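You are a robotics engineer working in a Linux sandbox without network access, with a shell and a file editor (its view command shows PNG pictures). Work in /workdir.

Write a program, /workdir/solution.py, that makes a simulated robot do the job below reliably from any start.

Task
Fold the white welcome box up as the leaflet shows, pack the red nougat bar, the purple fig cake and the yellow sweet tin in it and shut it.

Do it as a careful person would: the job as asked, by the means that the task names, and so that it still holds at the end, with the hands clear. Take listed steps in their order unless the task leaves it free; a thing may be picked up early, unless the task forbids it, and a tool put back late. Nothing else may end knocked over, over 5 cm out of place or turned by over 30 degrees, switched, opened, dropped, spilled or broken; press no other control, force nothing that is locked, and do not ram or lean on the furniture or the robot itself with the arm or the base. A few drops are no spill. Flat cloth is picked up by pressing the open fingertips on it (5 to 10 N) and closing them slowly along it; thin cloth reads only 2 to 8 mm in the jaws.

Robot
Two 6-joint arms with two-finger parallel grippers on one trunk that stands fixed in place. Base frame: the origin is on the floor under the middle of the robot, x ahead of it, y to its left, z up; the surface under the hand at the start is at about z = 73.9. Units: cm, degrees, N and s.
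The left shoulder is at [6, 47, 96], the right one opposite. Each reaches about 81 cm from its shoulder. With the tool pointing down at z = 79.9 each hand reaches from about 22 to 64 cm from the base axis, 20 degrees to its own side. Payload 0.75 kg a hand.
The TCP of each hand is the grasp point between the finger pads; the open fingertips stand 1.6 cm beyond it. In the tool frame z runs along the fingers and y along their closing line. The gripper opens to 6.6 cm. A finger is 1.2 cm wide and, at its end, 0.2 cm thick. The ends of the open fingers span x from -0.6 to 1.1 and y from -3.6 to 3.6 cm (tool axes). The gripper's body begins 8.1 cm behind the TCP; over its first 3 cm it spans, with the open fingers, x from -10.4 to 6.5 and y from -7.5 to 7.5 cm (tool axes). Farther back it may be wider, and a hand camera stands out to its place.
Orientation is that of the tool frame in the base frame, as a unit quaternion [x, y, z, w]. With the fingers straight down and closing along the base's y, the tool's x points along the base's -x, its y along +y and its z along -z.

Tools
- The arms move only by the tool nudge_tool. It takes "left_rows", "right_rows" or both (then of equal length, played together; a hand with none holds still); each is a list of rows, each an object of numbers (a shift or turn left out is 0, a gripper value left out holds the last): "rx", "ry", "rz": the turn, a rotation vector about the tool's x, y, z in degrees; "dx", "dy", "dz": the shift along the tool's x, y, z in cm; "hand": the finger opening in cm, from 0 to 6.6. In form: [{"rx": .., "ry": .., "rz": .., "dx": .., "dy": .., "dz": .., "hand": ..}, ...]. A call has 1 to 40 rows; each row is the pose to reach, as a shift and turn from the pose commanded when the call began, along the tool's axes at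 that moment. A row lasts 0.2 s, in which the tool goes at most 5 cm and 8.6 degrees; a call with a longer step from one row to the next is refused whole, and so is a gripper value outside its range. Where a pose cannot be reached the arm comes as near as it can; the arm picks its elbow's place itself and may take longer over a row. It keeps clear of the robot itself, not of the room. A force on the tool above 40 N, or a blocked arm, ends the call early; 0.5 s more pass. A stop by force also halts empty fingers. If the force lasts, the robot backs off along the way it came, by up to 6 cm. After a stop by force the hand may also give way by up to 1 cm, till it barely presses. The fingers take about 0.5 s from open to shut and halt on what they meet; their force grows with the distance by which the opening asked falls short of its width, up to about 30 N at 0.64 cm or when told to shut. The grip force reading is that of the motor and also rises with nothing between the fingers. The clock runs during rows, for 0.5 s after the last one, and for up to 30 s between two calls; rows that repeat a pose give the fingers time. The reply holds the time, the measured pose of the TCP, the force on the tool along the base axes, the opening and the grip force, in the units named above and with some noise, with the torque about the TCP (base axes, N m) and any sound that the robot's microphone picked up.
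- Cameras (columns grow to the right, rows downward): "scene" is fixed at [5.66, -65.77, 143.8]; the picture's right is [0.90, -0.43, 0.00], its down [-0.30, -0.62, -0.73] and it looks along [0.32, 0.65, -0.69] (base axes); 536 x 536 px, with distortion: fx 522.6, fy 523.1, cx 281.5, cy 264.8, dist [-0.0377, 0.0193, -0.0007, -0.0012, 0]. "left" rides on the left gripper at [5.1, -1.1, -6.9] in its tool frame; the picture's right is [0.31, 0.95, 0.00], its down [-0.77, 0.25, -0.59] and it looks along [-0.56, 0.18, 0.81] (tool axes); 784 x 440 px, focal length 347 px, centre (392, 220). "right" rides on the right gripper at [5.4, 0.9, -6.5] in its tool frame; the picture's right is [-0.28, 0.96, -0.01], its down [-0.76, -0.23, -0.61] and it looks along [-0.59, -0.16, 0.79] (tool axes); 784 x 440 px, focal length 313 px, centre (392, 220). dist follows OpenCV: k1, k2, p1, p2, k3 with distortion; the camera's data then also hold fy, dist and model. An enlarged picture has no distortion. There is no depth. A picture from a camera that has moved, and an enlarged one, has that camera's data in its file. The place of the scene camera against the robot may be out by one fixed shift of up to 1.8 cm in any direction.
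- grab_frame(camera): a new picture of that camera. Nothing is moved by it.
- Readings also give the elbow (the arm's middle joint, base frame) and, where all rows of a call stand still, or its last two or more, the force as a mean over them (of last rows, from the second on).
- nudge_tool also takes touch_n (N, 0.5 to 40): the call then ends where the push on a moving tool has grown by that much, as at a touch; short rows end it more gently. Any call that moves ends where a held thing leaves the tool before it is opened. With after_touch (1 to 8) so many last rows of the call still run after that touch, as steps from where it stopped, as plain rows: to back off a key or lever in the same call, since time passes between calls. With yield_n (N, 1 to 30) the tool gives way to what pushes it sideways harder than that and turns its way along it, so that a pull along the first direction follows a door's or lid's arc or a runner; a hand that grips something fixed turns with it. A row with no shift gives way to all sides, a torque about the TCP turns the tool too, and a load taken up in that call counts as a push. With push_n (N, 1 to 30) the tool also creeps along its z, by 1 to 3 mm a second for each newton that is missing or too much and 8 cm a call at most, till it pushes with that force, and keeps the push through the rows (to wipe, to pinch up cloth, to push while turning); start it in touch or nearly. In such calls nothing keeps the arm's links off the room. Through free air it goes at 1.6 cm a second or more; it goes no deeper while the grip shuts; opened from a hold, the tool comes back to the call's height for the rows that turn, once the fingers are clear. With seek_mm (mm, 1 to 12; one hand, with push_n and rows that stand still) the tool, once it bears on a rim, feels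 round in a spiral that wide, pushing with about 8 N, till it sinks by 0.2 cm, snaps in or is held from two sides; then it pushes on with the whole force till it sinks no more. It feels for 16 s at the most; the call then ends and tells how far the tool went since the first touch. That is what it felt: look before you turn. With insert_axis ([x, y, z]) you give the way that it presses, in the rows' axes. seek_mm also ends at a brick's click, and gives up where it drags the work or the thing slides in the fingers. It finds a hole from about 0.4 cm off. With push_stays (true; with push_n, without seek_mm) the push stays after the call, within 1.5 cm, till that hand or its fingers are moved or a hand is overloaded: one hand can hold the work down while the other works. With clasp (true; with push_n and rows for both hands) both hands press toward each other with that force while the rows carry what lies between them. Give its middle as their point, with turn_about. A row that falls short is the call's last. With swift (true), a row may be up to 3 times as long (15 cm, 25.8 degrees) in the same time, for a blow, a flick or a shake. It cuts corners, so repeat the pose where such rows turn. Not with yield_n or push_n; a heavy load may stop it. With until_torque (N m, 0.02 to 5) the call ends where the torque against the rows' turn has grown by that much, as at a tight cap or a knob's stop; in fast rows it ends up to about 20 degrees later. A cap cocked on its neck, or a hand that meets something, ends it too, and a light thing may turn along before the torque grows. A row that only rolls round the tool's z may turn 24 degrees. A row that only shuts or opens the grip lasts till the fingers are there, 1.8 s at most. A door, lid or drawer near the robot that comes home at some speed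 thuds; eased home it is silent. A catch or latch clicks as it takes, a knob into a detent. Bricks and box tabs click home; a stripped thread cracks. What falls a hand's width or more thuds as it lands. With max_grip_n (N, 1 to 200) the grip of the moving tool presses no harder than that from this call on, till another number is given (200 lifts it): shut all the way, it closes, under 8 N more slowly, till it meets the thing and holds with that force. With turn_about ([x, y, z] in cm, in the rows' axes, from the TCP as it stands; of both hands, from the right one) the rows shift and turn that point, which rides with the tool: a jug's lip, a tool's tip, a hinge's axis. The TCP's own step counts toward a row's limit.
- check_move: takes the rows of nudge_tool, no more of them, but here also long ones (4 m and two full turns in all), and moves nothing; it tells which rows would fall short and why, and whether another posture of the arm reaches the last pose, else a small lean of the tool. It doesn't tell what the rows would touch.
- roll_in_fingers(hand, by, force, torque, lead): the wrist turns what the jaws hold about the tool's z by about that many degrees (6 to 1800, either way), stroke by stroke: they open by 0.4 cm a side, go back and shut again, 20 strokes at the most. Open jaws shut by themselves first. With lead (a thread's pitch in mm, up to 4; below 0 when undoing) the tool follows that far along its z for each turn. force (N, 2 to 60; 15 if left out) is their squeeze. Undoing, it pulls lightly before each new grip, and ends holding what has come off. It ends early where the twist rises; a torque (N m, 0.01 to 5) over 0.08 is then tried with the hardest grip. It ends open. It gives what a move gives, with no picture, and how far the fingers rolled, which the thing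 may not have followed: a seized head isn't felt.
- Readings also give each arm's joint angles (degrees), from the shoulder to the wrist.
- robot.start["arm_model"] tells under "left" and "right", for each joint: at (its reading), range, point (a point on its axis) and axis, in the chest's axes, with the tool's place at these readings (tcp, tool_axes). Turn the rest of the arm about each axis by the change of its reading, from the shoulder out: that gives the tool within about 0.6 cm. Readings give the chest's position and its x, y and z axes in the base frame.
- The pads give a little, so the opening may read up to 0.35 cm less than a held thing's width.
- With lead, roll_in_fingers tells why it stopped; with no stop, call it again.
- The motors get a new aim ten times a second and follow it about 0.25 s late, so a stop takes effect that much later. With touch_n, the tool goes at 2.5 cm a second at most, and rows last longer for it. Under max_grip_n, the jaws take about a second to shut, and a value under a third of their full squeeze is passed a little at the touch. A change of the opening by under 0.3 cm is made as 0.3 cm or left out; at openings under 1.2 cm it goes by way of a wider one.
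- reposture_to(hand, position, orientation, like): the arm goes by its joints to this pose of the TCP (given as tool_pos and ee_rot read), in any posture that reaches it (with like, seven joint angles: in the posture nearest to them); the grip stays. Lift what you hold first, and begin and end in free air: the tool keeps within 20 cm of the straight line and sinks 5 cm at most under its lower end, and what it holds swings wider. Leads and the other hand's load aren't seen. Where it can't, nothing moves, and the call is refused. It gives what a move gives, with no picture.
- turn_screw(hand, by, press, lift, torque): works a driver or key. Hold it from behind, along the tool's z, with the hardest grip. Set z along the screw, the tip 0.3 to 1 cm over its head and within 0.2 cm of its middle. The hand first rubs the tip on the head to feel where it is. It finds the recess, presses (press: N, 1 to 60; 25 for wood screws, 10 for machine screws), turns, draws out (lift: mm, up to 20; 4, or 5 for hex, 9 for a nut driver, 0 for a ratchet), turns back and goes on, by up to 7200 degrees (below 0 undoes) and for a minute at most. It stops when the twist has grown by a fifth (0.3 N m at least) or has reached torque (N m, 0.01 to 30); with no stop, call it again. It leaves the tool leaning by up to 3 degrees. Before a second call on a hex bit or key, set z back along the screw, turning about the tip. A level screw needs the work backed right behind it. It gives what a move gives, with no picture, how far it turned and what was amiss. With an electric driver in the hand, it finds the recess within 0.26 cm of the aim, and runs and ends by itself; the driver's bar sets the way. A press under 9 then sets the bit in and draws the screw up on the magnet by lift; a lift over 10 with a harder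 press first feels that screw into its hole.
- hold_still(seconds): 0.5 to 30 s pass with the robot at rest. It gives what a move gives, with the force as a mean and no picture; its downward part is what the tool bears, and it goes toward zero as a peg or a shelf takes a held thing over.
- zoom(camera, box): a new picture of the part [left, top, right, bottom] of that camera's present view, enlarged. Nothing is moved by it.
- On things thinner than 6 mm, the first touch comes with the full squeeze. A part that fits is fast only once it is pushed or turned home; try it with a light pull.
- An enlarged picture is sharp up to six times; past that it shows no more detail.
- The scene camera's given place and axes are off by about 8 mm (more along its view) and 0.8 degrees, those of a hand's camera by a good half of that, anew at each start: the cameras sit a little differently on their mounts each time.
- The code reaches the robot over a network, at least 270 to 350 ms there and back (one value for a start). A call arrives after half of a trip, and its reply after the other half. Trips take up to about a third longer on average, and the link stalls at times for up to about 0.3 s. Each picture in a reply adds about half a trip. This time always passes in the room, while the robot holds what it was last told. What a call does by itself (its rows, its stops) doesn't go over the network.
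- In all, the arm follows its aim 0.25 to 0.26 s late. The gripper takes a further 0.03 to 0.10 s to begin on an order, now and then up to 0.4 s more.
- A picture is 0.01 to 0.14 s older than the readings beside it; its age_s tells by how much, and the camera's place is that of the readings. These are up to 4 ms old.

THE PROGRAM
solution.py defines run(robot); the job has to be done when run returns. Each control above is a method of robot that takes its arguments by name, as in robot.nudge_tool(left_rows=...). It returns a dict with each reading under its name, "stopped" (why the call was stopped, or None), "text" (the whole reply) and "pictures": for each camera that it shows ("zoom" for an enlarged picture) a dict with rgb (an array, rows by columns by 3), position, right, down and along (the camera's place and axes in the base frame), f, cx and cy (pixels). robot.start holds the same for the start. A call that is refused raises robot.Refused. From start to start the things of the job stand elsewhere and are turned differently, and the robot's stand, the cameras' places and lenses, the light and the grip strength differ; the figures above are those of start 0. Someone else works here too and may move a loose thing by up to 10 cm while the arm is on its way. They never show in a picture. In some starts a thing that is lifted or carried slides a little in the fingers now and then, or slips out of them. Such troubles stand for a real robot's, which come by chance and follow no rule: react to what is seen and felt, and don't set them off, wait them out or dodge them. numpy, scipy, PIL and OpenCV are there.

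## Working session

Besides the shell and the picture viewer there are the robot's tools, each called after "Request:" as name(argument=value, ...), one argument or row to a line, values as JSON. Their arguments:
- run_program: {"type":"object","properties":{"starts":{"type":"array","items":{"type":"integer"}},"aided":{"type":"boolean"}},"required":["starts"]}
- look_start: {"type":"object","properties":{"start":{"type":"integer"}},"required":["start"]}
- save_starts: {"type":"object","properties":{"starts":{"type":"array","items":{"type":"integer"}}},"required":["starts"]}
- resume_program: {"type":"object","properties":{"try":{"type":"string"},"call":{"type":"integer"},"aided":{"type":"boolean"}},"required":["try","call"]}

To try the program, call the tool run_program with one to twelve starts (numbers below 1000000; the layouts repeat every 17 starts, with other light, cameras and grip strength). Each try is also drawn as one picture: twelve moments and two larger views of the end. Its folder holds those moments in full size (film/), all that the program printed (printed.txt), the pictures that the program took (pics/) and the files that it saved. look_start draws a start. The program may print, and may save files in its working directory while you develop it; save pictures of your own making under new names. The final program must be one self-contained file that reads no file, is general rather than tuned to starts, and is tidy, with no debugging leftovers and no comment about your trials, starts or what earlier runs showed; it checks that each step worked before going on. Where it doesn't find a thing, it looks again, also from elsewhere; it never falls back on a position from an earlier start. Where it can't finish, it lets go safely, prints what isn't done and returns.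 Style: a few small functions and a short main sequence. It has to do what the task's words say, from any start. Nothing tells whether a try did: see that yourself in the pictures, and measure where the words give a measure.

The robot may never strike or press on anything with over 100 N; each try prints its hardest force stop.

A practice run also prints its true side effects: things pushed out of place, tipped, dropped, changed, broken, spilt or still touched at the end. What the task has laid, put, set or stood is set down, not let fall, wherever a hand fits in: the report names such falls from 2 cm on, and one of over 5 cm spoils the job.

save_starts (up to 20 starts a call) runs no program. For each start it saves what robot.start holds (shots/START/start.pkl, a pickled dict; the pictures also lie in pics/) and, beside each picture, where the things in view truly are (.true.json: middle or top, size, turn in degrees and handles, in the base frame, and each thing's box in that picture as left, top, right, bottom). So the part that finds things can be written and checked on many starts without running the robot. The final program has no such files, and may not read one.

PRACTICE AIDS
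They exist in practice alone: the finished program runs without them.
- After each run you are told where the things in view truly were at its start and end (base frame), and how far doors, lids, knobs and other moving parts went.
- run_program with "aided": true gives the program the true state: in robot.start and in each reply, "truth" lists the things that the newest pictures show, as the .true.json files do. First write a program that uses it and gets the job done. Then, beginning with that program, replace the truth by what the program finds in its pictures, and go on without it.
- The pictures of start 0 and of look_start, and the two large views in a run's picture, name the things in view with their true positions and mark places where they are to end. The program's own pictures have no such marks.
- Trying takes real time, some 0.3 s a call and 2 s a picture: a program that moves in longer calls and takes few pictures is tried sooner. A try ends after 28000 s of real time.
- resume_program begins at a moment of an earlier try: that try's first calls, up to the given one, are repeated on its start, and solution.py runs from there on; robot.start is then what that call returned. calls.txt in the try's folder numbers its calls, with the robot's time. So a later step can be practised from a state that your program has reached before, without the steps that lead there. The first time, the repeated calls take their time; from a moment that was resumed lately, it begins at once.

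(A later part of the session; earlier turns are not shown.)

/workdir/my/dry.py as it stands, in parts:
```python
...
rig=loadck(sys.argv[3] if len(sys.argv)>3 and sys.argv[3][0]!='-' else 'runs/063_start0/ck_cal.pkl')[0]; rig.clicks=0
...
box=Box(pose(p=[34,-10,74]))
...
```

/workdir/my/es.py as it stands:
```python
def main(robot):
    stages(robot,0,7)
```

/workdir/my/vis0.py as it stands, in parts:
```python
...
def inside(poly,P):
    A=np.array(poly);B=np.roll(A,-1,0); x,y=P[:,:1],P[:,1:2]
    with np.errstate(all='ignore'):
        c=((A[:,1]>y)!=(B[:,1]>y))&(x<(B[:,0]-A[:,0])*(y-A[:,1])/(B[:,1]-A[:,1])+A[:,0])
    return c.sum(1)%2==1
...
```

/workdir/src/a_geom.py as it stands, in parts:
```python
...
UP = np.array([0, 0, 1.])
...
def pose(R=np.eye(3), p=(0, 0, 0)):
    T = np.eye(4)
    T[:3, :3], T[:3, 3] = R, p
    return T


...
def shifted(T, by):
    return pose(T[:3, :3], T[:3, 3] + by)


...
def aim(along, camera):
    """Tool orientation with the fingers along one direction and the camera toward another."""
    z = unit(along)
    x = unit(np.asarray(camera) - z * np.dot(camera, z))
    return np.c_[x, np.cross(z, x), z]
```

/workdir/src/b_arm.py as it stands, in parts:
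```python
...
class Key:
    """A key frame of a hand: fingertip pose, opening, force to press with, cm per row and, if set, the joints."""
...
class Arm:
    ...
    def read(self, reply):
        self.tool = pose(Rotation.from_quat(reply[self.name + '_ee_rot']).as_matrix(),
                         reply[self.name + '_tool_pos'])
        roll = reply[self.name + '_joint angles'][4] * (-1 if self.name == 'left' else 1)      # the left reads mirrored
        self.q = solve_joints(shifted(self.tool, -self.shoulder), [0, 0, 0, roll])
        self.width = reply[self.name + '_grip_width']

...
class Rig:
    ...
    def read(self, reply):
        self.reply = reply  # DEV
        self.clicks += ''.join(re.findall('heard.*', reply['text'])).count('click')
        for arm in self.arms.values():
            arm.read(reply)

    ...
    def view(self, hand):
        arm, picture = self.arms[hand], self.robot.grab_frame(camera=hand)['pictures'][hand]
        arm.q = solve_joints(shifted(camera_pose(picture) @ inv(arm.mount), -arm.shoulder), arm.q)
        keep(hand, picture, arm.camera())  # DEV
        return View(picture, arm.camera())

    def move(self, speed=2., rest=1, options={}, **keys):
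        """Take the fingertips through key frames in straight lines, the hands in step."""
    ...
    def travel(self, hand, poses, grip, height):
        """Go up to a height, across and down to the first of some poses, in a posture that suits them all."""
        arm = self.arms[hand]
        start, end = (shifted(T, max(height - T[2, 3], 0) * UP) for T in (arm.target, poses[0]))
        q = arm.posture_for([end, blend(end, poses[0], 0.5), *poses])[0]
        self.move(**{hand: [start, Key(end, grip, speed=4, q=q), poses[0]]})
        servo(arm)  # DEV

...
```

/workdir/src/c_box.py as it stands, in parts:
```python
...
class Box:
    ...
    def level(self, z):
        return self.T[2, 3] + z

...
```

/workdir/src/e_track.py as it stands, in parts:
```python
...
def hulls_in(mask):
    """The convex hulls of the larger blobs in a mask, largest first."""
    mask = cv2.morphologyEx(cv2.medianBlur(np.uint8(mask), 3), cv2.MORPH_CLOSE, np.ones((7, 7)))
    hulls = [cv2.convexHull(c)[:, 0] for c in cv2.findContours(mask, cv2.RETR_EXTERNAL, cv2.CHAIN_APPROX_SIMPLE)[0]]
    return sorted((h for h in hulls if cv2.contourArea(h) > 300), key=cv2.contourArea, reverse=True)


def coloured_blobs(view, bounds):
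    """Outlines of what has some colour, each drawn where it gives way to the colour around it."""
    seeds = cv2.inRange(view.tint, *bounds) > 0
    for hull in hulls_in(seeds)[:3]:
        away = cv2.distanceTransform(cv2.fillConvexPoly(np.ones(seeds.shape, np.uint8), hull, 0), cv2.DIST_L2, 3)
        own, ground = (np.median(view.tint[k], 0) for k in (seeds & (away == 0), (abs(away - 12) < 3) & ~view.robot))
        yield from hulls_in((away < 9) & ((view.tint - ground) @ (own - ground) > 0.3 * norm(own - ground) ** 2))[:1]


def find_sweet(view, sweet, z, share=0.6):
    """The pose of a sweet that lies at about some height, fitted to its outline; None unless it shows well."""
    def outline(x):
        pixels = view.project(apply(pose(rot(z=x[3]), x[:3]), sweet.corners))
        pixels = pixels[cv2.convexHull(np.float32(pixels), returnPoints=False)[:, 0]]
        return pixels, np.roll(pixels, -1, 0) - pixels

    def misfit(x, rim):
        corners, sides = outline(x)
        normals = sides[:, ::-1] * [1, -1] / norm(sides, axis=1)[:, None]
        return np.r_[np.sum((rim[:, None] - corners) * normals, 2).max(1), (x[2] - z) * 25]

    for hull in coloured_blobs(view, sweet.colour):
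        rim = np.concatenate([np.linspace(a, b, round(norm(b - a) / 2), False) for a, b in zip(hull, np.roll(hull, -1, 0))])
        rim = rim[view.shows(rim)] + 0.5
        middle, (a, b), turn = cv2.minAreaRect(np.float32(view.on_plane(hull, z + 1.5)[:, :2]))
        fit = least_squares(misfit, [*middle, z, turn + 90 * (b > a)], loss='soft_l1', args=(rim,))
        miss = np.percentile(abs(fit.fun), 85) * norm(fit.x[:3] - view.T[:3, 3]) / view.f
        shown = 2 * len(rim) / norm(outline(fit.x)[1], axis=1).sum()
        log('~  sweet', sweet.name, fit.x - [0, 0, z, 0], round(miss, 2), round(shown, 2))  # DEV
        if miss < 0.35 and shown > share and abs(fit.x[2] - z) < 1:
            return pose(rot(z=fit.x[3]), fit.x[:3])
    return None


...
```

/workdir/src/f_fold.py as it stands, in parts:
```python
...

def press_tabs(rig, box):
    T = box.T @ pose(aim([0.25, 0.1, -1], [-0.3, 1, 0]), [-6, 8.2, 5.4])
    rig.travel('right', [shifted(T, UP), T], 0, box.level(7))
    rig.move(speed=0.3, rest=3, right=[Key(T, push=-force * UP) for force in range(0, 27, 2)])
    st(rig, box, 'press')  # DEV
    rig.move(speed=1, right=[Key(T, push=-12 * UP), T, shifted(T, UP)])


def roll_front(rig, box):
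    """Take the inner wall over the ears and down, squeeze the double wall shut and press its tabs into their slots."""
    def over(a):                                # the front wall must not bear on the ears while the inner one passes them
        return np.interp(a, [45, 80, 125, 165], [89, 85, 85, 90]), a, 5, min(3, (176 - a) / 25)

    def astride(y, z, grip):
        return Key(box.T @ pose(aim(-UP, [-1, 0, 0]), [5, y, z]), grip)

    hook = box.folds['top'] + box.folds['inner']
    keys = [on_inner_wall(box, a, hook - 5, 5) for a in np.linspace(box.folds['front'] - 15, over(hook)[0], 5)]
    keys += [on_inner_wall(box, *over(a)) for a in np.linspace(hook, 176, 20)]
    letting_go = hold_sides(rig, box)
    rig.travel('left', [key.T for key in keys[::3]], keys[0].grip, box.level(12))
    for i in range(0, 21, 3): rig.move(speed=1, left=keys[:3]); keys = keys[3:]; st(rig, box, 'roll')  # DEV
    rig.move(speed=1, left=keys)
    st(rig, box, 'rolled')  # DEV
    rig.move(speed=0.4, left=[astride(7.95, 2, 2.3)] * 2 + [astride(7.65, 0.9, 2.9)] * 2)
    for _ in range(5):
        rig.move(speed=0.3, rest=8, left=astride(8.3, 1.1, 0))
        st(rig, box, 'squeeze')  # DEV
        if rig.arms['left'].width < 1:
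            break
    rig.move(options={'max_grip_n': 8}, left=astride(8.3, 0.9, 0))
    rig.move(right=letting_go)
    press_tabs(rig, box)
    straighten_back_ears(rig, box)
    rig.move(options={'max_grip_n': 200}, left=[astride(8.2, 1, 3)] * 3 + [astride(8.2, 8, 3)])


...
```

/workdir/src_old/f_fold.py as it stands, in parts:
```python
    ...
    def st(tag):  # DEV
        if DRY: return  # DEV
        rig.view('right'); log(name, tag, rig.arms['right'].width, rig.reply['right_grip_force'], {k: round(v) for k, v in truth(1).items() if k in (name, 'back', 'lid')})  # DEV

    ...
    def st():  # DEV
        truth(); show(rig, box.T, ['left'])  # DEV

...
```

```bash
cd /workdir && cat my/dev.py my/st.sh my/build.py my/dry.py my/v.py my/env.py; ls my; ls runs | tail
```

```text
# ---- development harness
import sys, pickle, base64, time, zlib, traceback
np.set_printoptions(precision=2,suppress=True,linewidth=220)
TRUE_NAMES={'front wall':'front','wall top':'top','inner wall':'inner','back wall':'back','lid':'lid','lid flap':'flap','left side':'side+','right side':'side-','left front ear':'front ear+','right front ear':'front ear-','left back ear':'back ear+','right back ear':'back ear-','left lid wing':'wing+','right lid wing':'wing-'}
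def log(*a):
    with open('log.txt','a') as f: print(*a,file=f)
class Spy:
    def __init__(s,robot,n=0): s._r=robot; s.n=n; s.start=robot.start; s.Refused=robot.Refused; s.truth=robot.start.get('truth'); s.scene=robot.start.get('pictures',{}).get('scene'); s.t=0
    def __getattr__(s,k):
        def f(**kw):
            r=getattr(s._r,k)(**kw); s.n+=1; s.truth=r.get('truth',s.truth); s.t=r.get('time',s.t)
            for l in r['text'].split('\n'):
                if any(w in l for w in ('sound','heard','click','thud','stopped')): log('   !!',s.n,l[:200])
            return r
        return f
def truth(quiet=False):
    if not SPY.truth: return {}
    t={x['name'][18:]:x for x in SPY.truth if x['name'].startswith('white')}; b=t.get('',{})
    f={TRUE_NAMES[n]:x['now'] for n,x in t.items() if n in TRUE_NAMES}
    if not quiet: log('   TRUTH #%d %.0fs'%(SPY.n,SPY.t),b.get('centre'),wrap(b.get('yaw',180)-180),b.get('tilt'),' '.join('%s=%.0f'%(n.replace(' ear','E'),f[n]) for n in NAMES if abs(f.get(n,0))>0.9))
    return f
def show(rig,B=np.eye(4),hands=HANDS):
    for h in hands:
        a=rig.arms[h]; T=inv(B)@a.tip_pose(); log('  ',h[0],'tip',T[:3,3],'err',(T-inv(B)@a.tip_pose(a.goal))[:3,3],'F',rig.reply[h+'_contact_force'],'w',a.width,'q',np.round(a.q).astype(int))
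def zoom(p,half=16):
    c=SPY.scene; d=np.asarray(p)-c['position']; z=d@c['along']
    u=c['cx']+c['f']*(d@c['right'])/z; v=c['cy']+c['f']*(d@c['down'])/z; k=c['f']*half/z
    return SPY.zoom(camera='scene',box=[int(max(0,u-k)),int(max(0,v-k)),int(min(536,u+k)),int(min(536,v+k))])
class _P(pickle.Pickler):
    def persistent_id(s,o):
        if o is SPY: return 'SPY'
        if isinstance(o,type) and globals().get(o.__name__) is o and o.__module__==Rig.__module__: return o.__name__
class _U(pickle.Unpickler):
    def persistent_load(s,k): return globals()[k]
def checkpoint(name,state):
    with open(f'ck_{name}.pkl','wb') as f: _P(f).dump((SPY.n,{k:v for k,v in SPY.scene.items() if k!='rgb'},state))
    log('CHECKPOINT',name,'call',SPY.n,'time',SPY.t)
def restore():
    import io
    SPY.n,SPY.scene,state=_U(io.BytesIO(zlib.decompress(base64.b64decode(CK)))).load(); return state
def run(robot):
    global SPY
    SPY=Spy(robot)
    try: main(SPY)
    except Exception: log(traceback.format_exc()[-900:])
def keep(hand,picture,T):
    with open('views.txt','a') as f: print(SPY.n,hand,picture['f'],*picture['position'],*T[:3].ravel(),file=f)
DRY=False; PEEK=True; THINGS={}
def things():
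    return {x['name']:x for x in SPY.truth or []}
def peek(rig,hand,*names):
    if DRY or not SPY.truth or not PEEK: return ''
    rig.view(hand); t=truth(1)
    return ' '.join('%s=%.0f'%(n.replace(' ear','E'),t[n]) for n in names if n in t)
def seen(box,share,loose):
    t=truth(1); b=things().get('white welcome box'); f=sys._getframe(1).f_locals
    if not f['far']:
        with open('tracks.pkl','ab') as o: pickle.dump((SPY.n,len(f['views']),f['before'],f['groups'],t,b),o)
    log('  see #%d %.2f'%(SPY.n,share),box.T[:2,3],'%.1f'%rotvec(box.T)[2],'err %s'%np.round(box.T[:2,3]-b['centre'][:2],1) if b else '',
        ' '.join('%s=%.0f%s'%(n.replace(' ear','E'),box.folds[n],'/%.0f'%t[n] if n in t and abs(t[n]-box.folds[n])>2 else '') for n in box.folds if n in loose or abs(t.get(n,box.folds[n])-box.folds[n])>6))
def residuals(sv):
    for h,arm in sv.rig.arms.items():
        r=[]
        for a,q,place,camera,_ in sv.views:
            if a is arm and place==len(sv.places)-1:
                A=sv.blank@camera@inv(arm.mount)@pose(p=arm.tip); B=arm.tip_pose(q); r.append([*(A-B)[:3,3],norm(rotvec(inv(A)@B))])
        if r: log('resid',h,len(r),np.sqrt(np.mean(np.square(r),0)),arm.errors[:6])
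def stages(robot,first,last):
    if first==0: rig=Rig(robot); box=get_ready(rig); checkpoint(0,(rig,box)); first=1
    else: rig,box=restore()
    for i in range(first,last+1):
        STEPS[i-1][1](rig,box); checkpoint(i,(rig,box))
def servo(a):
    if not DRY:
        with open('servo.txt','a') as f: print(SPY.n,int(a.name=='right'),*np.round(np.r_[a.goal,a.q-a.goal,a.direction,(a.tip_pose()-a.target)[:3,3]],3),file=f)
def rejoin(robot,rig,n,hands=HANDS):
    """take up the arms' state after a resume at call n"""
    SPY.n=n; rig.read(robot.start)
    for h in hands:
        a=rig.arms[h]; a.grip=a.width; rig.anchor(a,a.aim_at(a.q,np.zeros(3)))
def st(rig,box,tag='',names=('front','top','inner','side+','side-','front ear+','front ear-','back ear+','back ear-'),hand='left'):
    if DRY: return
    o=[]
    for h,a in rig.arms.items(): o+=[h[0],(inv(box.T)@(a.tip_pose()-a.target))[:3,3],np.round(rig.reply[h+'_contact_force']).astype(int),a.width]
    p=peek(rig,hand,*names); b=things().get('white welcome box',{})
    log(tag,p,b.get('centre'),wrap(b.get('yaw',180)-180),*o)
#!/bin/bash
# st.sh FIRST LAST [RUNDIR] : dev build running stages FIRST..LAST (resume from RUNDIR's checkpoint)
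cd /workdir; printf "def main(robot):\n    stages(robot,$1,$2)\n$EXTRA\n" > my/es.py
if [ $1 = 0 ]; then python3 my/build.py my/es.py; else python3 my/build.py my/es.py runs/$3/ck_$(($1-1)).pkl; grep "CHECKPOINT $(($1-1))" runs/$3/log.txt; fi
"""build.py EXP.py [CHECKPOINT.pkl]: development build.  build.py final: the tidy program."""
import sys,glob,base64,zlib
src=''.join(open(f).read() for f in sorted(glob.glob('/workdir/src/*.py')))
if sys.argv[1]=='final':
    src=''.join(l for l in src.splitlines(True) if not l.rstrip().endswith('# DEV')).rstrip()+'\n'
else:
    src=src.replace('def run(robot)','def real_run(robot)')+open('/workdir/my/dev.py').read()+open(sys.argv[1]).read()
    if len(sys.argv)>2: src+='\nCK=%r\n'%base64.b64encode(zlib.compress(open(sys.argv[2],'rb').read()))
compile(src,'solution.py','exec')
open('/workdir/solution.py','w').write(src)
"""dry.py FIRST LAST [CK]: kinematic dry run with clearances"""
import sys
exec(open('/workdir/my/env.py').read())
DRY=True
def boxes(w):
    B=[((-2.4,1.4),(-7.5,7.5),(8.9,11.3)),((-11,-2),(-3.2,3.2),(10.5,15)),((3.3,6.5),(-2.3,2.3),(7.4,11.5)),((-3,3.5),(-3.7,3.7),(11,24))]
    for s in np.arange(0,9,1.):
        for k in (-1,1): B.append(((-min(.55+.42*(s+.5),3.2),.55+.19*min(s+.5,5)),tuple(sorted((k*w/2,k*(w/2+min(.15+.445*(s+.5),2.7))))),(s,s+1)))
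    B=np.array(B,float); B[:,2]=-B[:,2,::-1]; return B
def pts(B): return np.concatenate([np.stack(np.meshgrid(*[np.linspace(a,b,2+int((b-a)/1.5)) for a,b in bb]),-1).reshape(-1,3) for bb in B])
def sdf(B,P):
    d=np.maximum(B[None,:,:,0]-P[:,None],P[:,None]-B[None,:,:,1]); return (norm(np.maximum(d,0),axis=2)+np.minimum(d.max(2),0)).min(1)
G=np.mgrid[-14:14:.5,-35:20:.5].reshape(2,-1).T+.01
PP={n:np.r_[np.c_[G[within_outline(PANELS[n][3],G)],np.zeros(within_outline(PANELS[n][3],G).sum())],EDGE_POINT[EDGE_PANEL==NAMES.index(n)]] for n in NAMES}
def links(a,q):
    p=chain(q)[1]+a.shoulder; return np.r_[np.linspace(p[1],p[2],10),np.linspace(p[2],p[3],12)]
Q={h:[] for h in HANDS}; BOX=[None]; TOT=[0]
_aim=Arm.aim_at
def aim_at(s,q,push): Q[s.name].append(q); return _aim(s,q,push)
Arm.aim_at=aim_at
def send(rig,rows,options={}):
    import inspect
    fr=[f for f in inspect.stack()[2:] if f.function not in('<module>','main','w','repeat','stroke')]
    box=next((f.frame.f_locals['box'] for f in inspect.stack() if isinstance(f.frame.f_locals.get('box'),Box)),None)
    n=len(next(iter(rows.values()))); TOT[0]+=n*.2+.9
    m=dict(ball=99,hands=99,table=99,plat=99,leaf=99,body=99,fing=99); who={}
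    for i in range(n):
        S={}
        for h,a in rig.arms.items():
            q=Q[h][i] if h in rows else a.goal; w=rows[h][i][1] if h in rows else a.grip
            T=a.tip_pose(q); B=boxes(max(w,0)); S[h]=(T,B,apply(T,pts(B)),links(a,q))
        (T1,B1,P1,L1),(T2,B2,P2,L2)=S.values()
        m['hands']=min(m['hands'],sdf(B1,apply(inv(T1),P2)).min(),sdf(B1,apply(inv(T1),L2)).min()-3.3,sdf(B2,apply(inv(T2),L1)).min()-3.3,norm(L1[:,None]-L2,axis=2).min()-6.6)
        for h in rows:
            T,B,P,L=S[h]; z0=box.T[2,3] if box else 74
            m['table']=min(m['table'],apply(T,pts(B[:4]))[:,2].min()-z0,L[:,2].min()-3.3-z0)
            m['plat']=min(m['plat'],np.maximum(P[:,0]-16.8,P[:,2]-87).min(),np.maximum(L[12:,0]-16,L[12:,2]-84).min()-3.3)
            A=np.r_[P,L+[3.3,0,0]]; m['leaf']=min(m['leaf'],np.max([50+(A[:,2]-z0)*.36-A[:,0],A[:,2]-z0-27,A[:,1]-12],0).min())
            m['ball']=min(m['ball'],np.max([46.5-P[:,0],6-P[:,1],P[:,2]-z0-7],0).min())
            if box:
                F=panel_frames(box.folds)
                for j,nm in enumerate(NAMES):
                    X=apply(inv(T)@box.T@F[j],PP[nm])
                    for k,bb in (('body',B[:4]),('fing',B[4:])):
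                        d=sdf(bb,X).min()
                        if k=='body': d=min(d,norm(apply(inv(T),L)[:,None]-X[::5],axis=2).min()-3.3)
                        if d<m[k]: m[k]=d; who[k]=nm
    o=' '.join(f"{k}={v:.1f}{who.get(k,'')}" for k,v in m.items() if v<(LIM if k!='fing' else .6 if fr and fr[0].function=='travel' else -99))
    for h in rows:
        a=rig.arms[h]; q=np.array(Q[h]); r=min(a.room(x) for x in q); pm=abs(q[:,4]).min()
        if r<8: o+=f' {h} room={r:.0f} {np.round(min(q,key=a.room))}'
        if pm<15: o+=f' {h} pitch={pm:.0f}'
        if '-q' in sys.argv: print(h,np.round(q[::3]).astype(int).tolist())
        a.q=a.goal; a.grip=rows[h][-1][1]; a.width=max(a.grip,.2); Q[h].clear()
    if o or '-v' in sys.argv: print('>'.join(f.function for f in fr[::-1]),''.join(h[0] for h in rows),n,o,[np.round(rig.arms[h].q).astype(int).tolist() for h in rows] if '-v' in sys.argv else '')
LIM=2.2
Rig.send=send; Rig.view=lambda s,c:None
log=lambda *a:print(*a) if 'STOP' in a[0] else None
def after(name,f):
    g=globals()[name]
    def w(rig,box,*a,**k):
        r=g(rig,box,*a,**k); f(rig,box,*a); return r
    globals()[name]=w
track=lambda *a:True; likeliest=lambda *a:{}
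after('prise',lambda r,b,n,*a:b.folds.update({n:23 if 'ear' in n else b.folds[n]+18 if 'side' in n else 36}))
after('overfold',lambda r,b,n,al,L,f,top,*a:b.folds.update({n:{115:56,135:64,140:67,150:77}.get(top,95)},**({'back ear'+n[-1]:5} if 'side' in n else {})))
after('tuck_ear',lambda r,b,h,n:b.folds.update({n:89}))
after('raise_front',lambda r,b:b.folds.update(front=50,top=30,inner=12))
after('roll_front',lambda r,b:b.folds.update(ROLLED))
after('press_tabs',lambda r,b:setattr(r,'clicks',2))
after('leave_side',lambda r,b,h,*a:h=='left' and b.folds.update(back=max(35,b.folds['back'])))
rig=loadck(sys.argv[3] if len(sys.argv)>3 and sys.argv[3][0]!='-' else 'runs/063_start0/ck_cal.pkl')[0]; rig.clicks=0
first,last=map(int,sys.argv[1:3])
if first==0:
    Survey.add=lambda *a:True; find_fingertips=lambda v,b,a:a.tip
    for x,y in ((30,-1),(47,-24),(34,-10)):
        sv=Survey(rig); sv.moved_to(pose(p=[x,y,74])); print('tour',x,y); stand_by(rig,'left')
        for h in ('right','left'): sv.tour(h,9 if x==34 else 4)
    for l in LOOKOUTS: view_from(rig,'left',*l,74)
box=Box(pose(p=[34,-10,74]))
for h in HANDS: stand_by(rig,h)
AT={s:pose(rot(z=30*i),[30+7*i,32,73.85]) for i,s in enumerate(SWEETS)}
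find_sweet=lambda v,s,*a:AT[s]
def _moved(rig,sweet,at,goals): AT[sweet]=goals[0]
after('move_sweet',_moved)
for i in range(1,last+1):
    if i<first:
        box.folds.update([{'side+':77,'side-':77},{n:89 for n in NAMES if 'ear' in n},ROLLED,{'wing+':95,'wing-':95,'flap':56},{'back':35},{}][i-1]); box.T=pose(p=[37,-1,74] if i>4 else [35,-10,74])
    else: print('--',STEPS[i-1][0],round(TOT[0])); STEPS[i-1][1](rig,box)
print('time',TOT)
"""v.py RUNDIR cols width call.. : montage of the views of some calls"""
import sys
exec(open('/workdir/my/env.py').read())
from PIL import ImageDraw
V={v[0]:v for v in loadviews(sys.argv[1])}; ims=[]
for c in map(int,sys.argv[4:]):
    i=Image.open(V[c][2]).convert('RGB'); ImageDraw.Draw(i).text((5,5),f'{c} {V[c][1]}',fill=(255,0,0),font_size=24); ims.append(i)
mont(ims,int(sys.argv[2]),int(sys.argv[3]))
import glob as _g
exec(compile(''.join(open(f).read() for f in sorted(_g.glob('/workdir/src/*.py')))+open('/workdir/my/dev.py').read(),'/workdir/solution.py','exec'))
log=print
import json
from PIL import Image
def loadpic(f):
    c=json.load(open(f[:-4]+'.json')); c={k:(np.array(v) if isinstance(v,list) else v) for k,v in c.items()}; c['rgb']=np.array(Image.open(f).convert('RGB')); return c
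class _S: pass
SPY=_S()
def loadck(f): return _U(open(f,'rb')).load()[2]
def loadviews(d):
    """(call, hand, picture, camera pose) of a run"""
    pics={}
    for f in sorted(_g.glob(d+'/pics/*.json')):
        c=json.load(open(f)); pics.setdefault(tuple(np.round(c['position'],2)),[]).append(f[:-5]+'.png')
    for k in pics: pics[k]=[f for f in pics[k] if '/000_' not in f]
    out=[]
    for l in open(d+'/views.txt'):
        w=l.split(); v=np.array(w[2:],float); fs=pics.get(tuple(np.round(v[1:4],2)))
        if fs: out.append((int(w[0]),w[1],fs.pop(0),np.r_[v[4:].reshape(3,4),[[0,0,0,1]]]))
    return out
def mont(ims,cols,w,name='my/m.png'):
    ims=[Image.fromarray(np.uint8(i)) if not isinstance(i,Image.Image) else i for i in ims]; h=int(w*ims[0].size[1]/ims[0].size[0])
    W=Image.new('RGB',(w*cols,h*((len(ims)+cols-1)//cols)))
    for j,i in enumerate(ims): W.paste(i.resize((w,h),Image.LANCZOS),(w*(j%cols),h*(j//cols)))
    W.save('/workdir/'+name)
build.py
calan.py
calan2.py
calan3.py
calfit.pkl
calfit.py
comp.py
dev.py
dry.py
e1.py
e2.py
e3.py
e4.py
e5.py
e6.py
e7.py
e8.py
env.py
es.py
go.sh
last.sh
lay.py
lib0.py
m.png
m2.png
mont.py
old_overfold.py
rect.py
res.sh
scenes0.png
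scenes1.png
sil.py
st.sh
sv.py
t1.py
t2.py
t3.py
t4.py
tiles.py
tip.py
top.png
v.py
vis0.py
063_start12
063_start3
063_start8
064_start12
065_start12
066_start12
067_start1
067_start5
067_start8
068_start1
```

```bash
cd /workdir && time python3 my/dry.py 3 3 -v | awk '!s[$0]++' | cut -c1-200; cat my/t1.py | head -40; nproc
```

```text
stand_by>travel l 9  [[-23, -12, 119, -2, 72, 20]]
stand_by>travel r 10  [[21, -12, 119, 5, 74, -23]]
-- roll the front wall over 6
fold_front>raise_front>travel l 20 table=1.6 [[-39, 32, 128, -110, 34, 61]]
fold_front>raise_front>take_side>travel r 27 plat=1.8 [[55, 24, 118, 22, 28, 131]]
fold_front>raise_front>take_side r 6 plat=2.1 [[54, 25, 117, 22, 29, 130]]
fold_front>raise_front r 6  [[54, 18, 116, 19, 36, 134]]
fold_front>raise_front lr 13 table=1.5 [[-46, 29, 122, -102, 29, 45], [54, 25, 117, 22, 29, 130]]
fold_front>raise_front lr 28  [[-47, 26, 119, -95, 28, 35], [54, 25, 117, 22, 29, 130]]
fold_front>raise_front>leave_side r 6 plat=1.8 [[53, 14, 119, 19, 37, 134]]
fold_front>locked>look>withdraw>travel l 19  [[-54, 22, 85, -2, 72, 34]]
fold_front>locked>look>withdraw>travel r 30  [[29, 1, 115, 5, 65, -60]]
fold_front>place>slide>pin>travel r 11  [[47, 34, 98, 5, 48, -41]]
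fold_front>place>slide>pin r 6  [[47, 36, 98, 5, 47, -41]]
fold_front>place>slide r 8 body=1.0inner [[52, 42, 85, 5, 54, -37]]
fold_front>place>slide r 3 body=1.0inner [[52, 41, 85, 5, 55, -36]]
fold_front>place>slide>look>withdraw>travel r 11  [[37, 7, 107, 5, 67, -52]]
fold_front>roll_front>hold_sides>travel r 31  [[37, 32, 115, 100, 39, 45]]
fold_front>roll_front>hold_sides r 14 table=1.5 body=1.5lid [[38, 36, 114, 104, 39, 41]]
fold_front>roll_front>travel l 20  [[-34, 30, 106, -56, 35, 8]]
fold_front>roll_front l 8  [[-38, 30, 100, -51, 36, -2]]
fold_front>roll_front l 8  [[-42, 34, 93, -48, 36, -10]]
fold_front>roll_front l 4 body=2.1inner [[-42, 36, 93, -49, 35, -8]]
fold_front>roll_front l 4 body=1.0inner [[-42, 38, 93, -51, 34, -6]]
fold_front>roll_front l 4 body=-0.2inner [[-42, 39, 92, -53, 33, -4]]
fold_front>roll_front l 4 body=-0.7inner [[-44, 41, 89, -41, 34, -16]]
fold_front>roll_front l 4 body=-0.7inner [[-47, 44, 80, -19, 44, -38]]
fold_front>roll_front l 5 body=-0.0inner [[-51, 51, 63, -2, 65, -53]]
fold_front>roll_front l 7 body=0.1inner [[-52, 53, 61, -2, 65, -53]]
fold_front>roll_front l 11 body=0.2inner [[-51, 52, 63, -2, 64, -53]]
fold_front>roll_front l 2 body=0.1inner [[-51, 52, 63, -2, 63, -53]]
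fold_front>roll_front r 6 table=1.5 body=1.5lid [[37, 34, 115, 102, 39, 43]]
fold_front>roll_front>press_tabs>travel r 15 hands=-1.5 [[69, 41, 74, -9, 56, 150]]
fold_front>roll_front>press_tabs r 20 hands=2.0 plat=2.1 [[69, 42, 74, -9, 55, 151]]
fold_front>roll_front>press_tabs r 4 hands=2.0 plat=2.1 [[69, 41, 74, -9, 56, 150]]
fold_front>roll_front>straighten_back_ears>travel r 11 hands=0.7 [[39, 28, 113, 21, 34, 118]]
fold_front>roll_front>straighten_back_ears r 12  [[39, 28, 113, 21, 34, 118]]
fold_front>roll_front l 8 body=0.2inner [[-51, 46, 61, -2, 72, -53]]
fold_front>locked>look>withdraw>travel l 16  [[-50, 14, 98, -2, 68, 39]]
fold_front>locked>look>withdraw>travel r 33  [[16, -4, 121, 5, 64, -73]]
time [127.90000000000002]
src=open('/workdir/my/dry.py').read(); exec(src[:src.index('Q={h')])
rig,box=loadck('runs/067_start1/ck_2.pkl'); box.T=pose(p=[35,-6.5,74]); box.folds.update(ROLLED)
L,R=rig.arms.values()
def body(a,T,w):
    q,room=a.posture_for([T]); B=boxes(w); return T,B,apply(T,pts(B)),links(a,q),a.room(q),q
for lx in (3,5):
  T1,B1,P1,L1,r1,q1=body(L,box.T@pose(aim(-UP,[-1,0,0]),[lx,8.3,1]),.8); print('left',lx,r1)
  res=[]
  for dx in (0,.2,.4):
    for dy in (0,.2,.4,.6,.8):
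      for c in range(0,360,30):
        T2,B2,P2,L2,r2,q2=body(R,box.T@pose(aim([dx,dy,-1],[cos(c),sin(c),0]),[-6,8.2,5.3]),0)
        hands=min(sdf(B1,apply(inv(T1),P2)).min(),sdf(B2,apply(inv(T2),P1)).min(),sdf(B1,apply(inv(T1),L2)).min()-3.3,sdf(B2,apply(inv(T2),L1)).min()-3.3,norm(L1[:,None]-L2,axis=2).min()-6.6)
        plat=np.maximum(P2[:,0]-16.8,P2[:,2]-87).min()
        if r2>8 and hands>1.2 and plat>1.5: res.append((round(np.hypot(dx,dy),2),dx,dy,c,round(hands,1),round(plat,1),round(r2),np.round(q2[3:]).tolist()))
  for r in sorted(res)[:14]: print(*r)
2
real	0m9.127s
user	0m8.773s
sys	0m0.522s
```

```bash
cd /workdir && python3 - <<'E'
import re
p='src/f_fold.py'; s=open(p).read()
old=s[s.index('def press_tabs'):s.index('def roll_front')]
new='''def press_tabs(rig, box):
    T = box.T @ pose(aim([0.25, 0.1, -1], [-0.3, 1, 0]), [-6, 8.2, 5.4])
    above, aside = shifted(T, UP), shifted(T, [0, -12, 2])
    rig.travel('right', [aside, T], 0, box.level(7))
    rig.move(speed=0.3, rest=3, right=[Key(above, speed=2)] + [Key(T, push=-force * UP) for force in range(0, 27, 2)])
    st(rig, box, 'press')  # DEV
    rig.move(right=[Key(T, push=-12 * UP), T, above, aside])


'''
s=s.replace(old,new); open(p,'w').write(s)
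p='src/e_track.py'; s=open(p).read()
old=s[s.index("        own, ground = (np.median"):s.index("def find_sweet")]
new='''        inside, around = seeds & (away == 0), (abs(away - 12) < 3) & ~view.robot
        if inside.any() and around.any():
            ground = np.median(view.tint[around], 0)
            contrast = np.median(view.tint[inside], 0) - ground
            yield from hulls_in((away < 9) & ((view.tint - ground) @ contrast > 0.3 * contrast @ contrast))[:1]


'''
s=s.replace(old,new); open(p,'w').write(s)
E
python3 my/dry.py 3 3 | awk '!s[$0]++' | grep -v inner | cut -c1-200; grep -v '^~' runs/067_start5/log.txt | cut -c1-220 | tail -70
```

```text
-- roll the front wall over 6
fold_front>raise_front>travel l 20 table=1.6 
fold_front>raise_front>take_side>travel r 27 plat=1.8 
fold_front>raise_front>take_side r 6 plat=2.1 
fold_front>raise_front lr 13 table=1.5 
fold_front>raise_front>leave_side r 6 plat=1.8 
fold_front>roll_front>hold_sides r 14 table=1.5 body=1.5lid 
fold_front>roll_front r 6 table=1.5 body=1.5lid 
fold_front>roll_front>press_tabs r 27 hands=2.0 plat=2.1 
fold_front>roll_front>press_tabs r 11 hands=2.0 plat=2.1 
time [130.10000000000002]
  see #415 0.86 [35.37 -6.48] 0.1 err [ 0.4 -0.6] top=16/29 inner=9/1
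roll front=89 top=97 inner=63 side+=92 side-=90 1.78 [ 0.24 -0.32  0.43]
squeeze front=90 top=70 inner=110 side+=92 side-=90 0.82 [ 0.15 -0.08  0.44]
pushed front=90 top=74 inner=106 side+=92 side-=91 0.82 [ 0.15 -0.07  0.37]
  see #437 0.64 [34.45 -6.64] -1.1 err [ 0.4 -0.6] front=86/90 top=85/76 inner=94/103 side+=89 backE+=91/69 side-=88 backE-=91/74
   !! 439 heard: click, click
press front=90 top=90 inner=90 side+=89 side-=89 [0.6, -0.9, 21.5]
  see #445 0.62 [34.46 -6.64] -1.1 err [ 0.4 -0.6] front=86/89 top=87/90 inner=91/89 side+=89 backE+=91/69 side-=89 backE-=90/74
CHECKPOINT 3 call 445 time 1032.3
  see #450 0.52 [32.1  -4.91] -0.1 err [ 0.4 -0.6] backE+=91/69 backE-=90/74
prise wing+ [ 0.11 -0.38 -0.01] w 0.0 0.1 wing+=4
  see #460 0.53 [31.83 -4.82] -0.8 err [ 0.3 -0.6] backE+=91/69 wing+=1 backE-=90/74
  see #466 0.59 [31.78 -4.9 ] -0.8 err [ 0.3 -0.7] backE+=91/69 wing+=2 backE-=90/74
  see #471 0.54 [31.86 -5.09] -0.5 err [ 0.4 -0.6] backE+=91/69 backE-=90/74
prise wing+ [ 0.05 -0.37 -0.02] w 3.8 6.0 wing+=70
  see #481 0.47 [31.76 -4.99] -1.6 err [ 0.4 -0.6] backE+=91/69 wing+=7/34 backE-=90/74
  see #487 0.59 [31.67 -5.04] -1.5 err [ 0.3 -0.6] backE+=91/69 wing+=34 backE-=90/74
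  see #492 0.56 [31.83 -5.15] -0.9 err [ 0.4 -0.5] backE+=91/69 backE-=90/74
over wing+ 140 wing+=114 1.19 [9.5, 1.1, 22.3]
  see #499 0.51 [31.41 -5.25] -3.1 err [ 0.3 -0.5] backE+=91/69 wing+=58/61 backE-=90/74
over wing+ 176 wing+=153 1.91 [-10.8, -9.0, 35.3]
  see #506 0.53 [31.5  -5.25] -2.5 err [ 0.4 -0.5] backE+=91/69 wing+=89 backE-=90/74
  see #512 0.57 [31.46 -5.27] -2.4 err [ 0.4 -0.6] backE+=91/69 wing+=89 backE-=90/74
  see #517 0.57 [40.07 -5.51] -0.5 err [ 0.4 -0.6] backE+=91/69 backE-=90/74
prise wing- [-0.04 -0.07  0.01] w 4.06 5.6 wing-=83
  see #527 0.59 [40.82 -4.87] 0.5 err [ 0.4 -0.7] backE+=91/69 backE-=90/74 wing-=42
over wing- 140 wing-=150 1.39 [-18.1, -9.4, 29.3]
  see #534 0.54 [41.03 -4.77] 1.4 err [ 0.3 -0.7] backE+=91/69 backE-=90/74 wing-=76/82
over wing- 176 wing-=172 2.38 [1.1, 0.9, 23.3]
  see #541 0.58 [41.16 -4.71] 1.4 err [ 0.4 -0.7] backE+=91/69 backE-=90/74 wing-=97
  see #547 0.49 [41.09 -4.63] 1.4 err [ 0.3 -0.6] backE+=91/69 backE-=90/74 wing-=80/98
  see #552 0.56 [41.15 -4.85] 1.4 err [ 0.4 -0.7] backE+=91/69 backE-=90/74 wing-=80/98
  see #558 0.51 [41.07 -4.83] 1.3 err [ 0.4 -0.6] backE+=91/69 backE-=90/74 wing-=80/98
  see #563 0.51 [36.49 -4.99] 0.5 err [ 0.4 -0.7] backE+=91/70 backE-=90/74 wing-=80/98
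prise flap [ 0.39  0.11 -0.03] w 4.16 4.6 flap=80
  see #575 0.54 [36.18 -4.94] -0.4 err [ 0.4 -0.6] flap=0 backE+=91/70 backE-=90/74 wing-=80/98
  see #581 0.50 [36.11 -4.92] -0.4 err [ 0.3 -0.6] flap=107/40 backE+=91/70 backE-=90/74 wing-=80/98
CHECKPOINT 4 call 581 time 1368.3
  see #590 0.49 [36.63 -1.44] -0.4 err [ 0.3 -0.6] flap=107/40 backE+=91/70 backE-=90/74 wing-=80/98
lid up back=15 lid=91
  see #607 0.48 [38.45 -0.48] 4.4 err [ 0.3 -0.8] back=5 lid=0/30 flap=106/40 wing-=80/98
  see #618 0.47 [37.69 -0.95] 1.2 err [ 0.4 -0.8] lid=0/30 flap=107/40 wing-=81/98
lid up back=13 lid=92
   !! 631 stopped in row 2 (left hand): the force on the tool passed its limit at 40 N (the readings are from after the stop); the commanded pose is now the measured one
   !! STOPPED 
    leave_side(rig, box, 'left')
    ~~~~~~~~~~^^^^^^^^^^^^^^^^^^
  File "solution.py", line 831, in leave_side
    rig.move(**{hand: [Key(T, 4, spee Stopped('stopped in row 2 (left hand): the force on the tool passed its limit at 40 N (the
  see #639 0.53 [38.76 -0.07] 6.3 err [ 0.5 -1.1] back=11 lid=0/32 flap=107/37 wing-=81/98
  see #650 0.47 [37.61 -0.93] 0.5 err [ 0.4 -0.6] back=11/-0 lid=0/32 flap=107/37 wing-=81/98
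lid up back=30 lid=81
  see #667 0.50 [38.99  0.01] 3.8 err [ 0.3 -0.5] back=-1 lid=0/45 flap=107/34 wing-=81/98
Traceback (most recent call last):
  File "solution.py", line 1474, in run
    try: main(SPY)
         ~~~~^^^^^
  File "solution.py", line 1505, in main
    stages(robot,0,7)
    ~~~~~~^^^^^^^^^^^
  File "solution.py", line 1500, in stages
    STEPS[i-1][1](rig,box); checkpoint(i,(rig,box))
    ~~~~~~~~~~~~~^^^^^^^^^
  File "solution.py", line 1131, in raise_lid
    repeat(rig, stroke, raised, 3, 'the back wall and the lid are not raised')
    ~~~~~~^^^^^^^^^^^^^^^^^^^^^^^^^^^^^^^^^^^^^^^^^^^^^^^^^^^^^^^^^^^^^^^^^^^^
  File "solution.py", line 780, in repeat
    raise Failed(what)
<run_path>.Failed: the back wall and the lid are not raised
```

```bash
cd /workdir && my/st.sh 0 7
```

```text
(no output)
```

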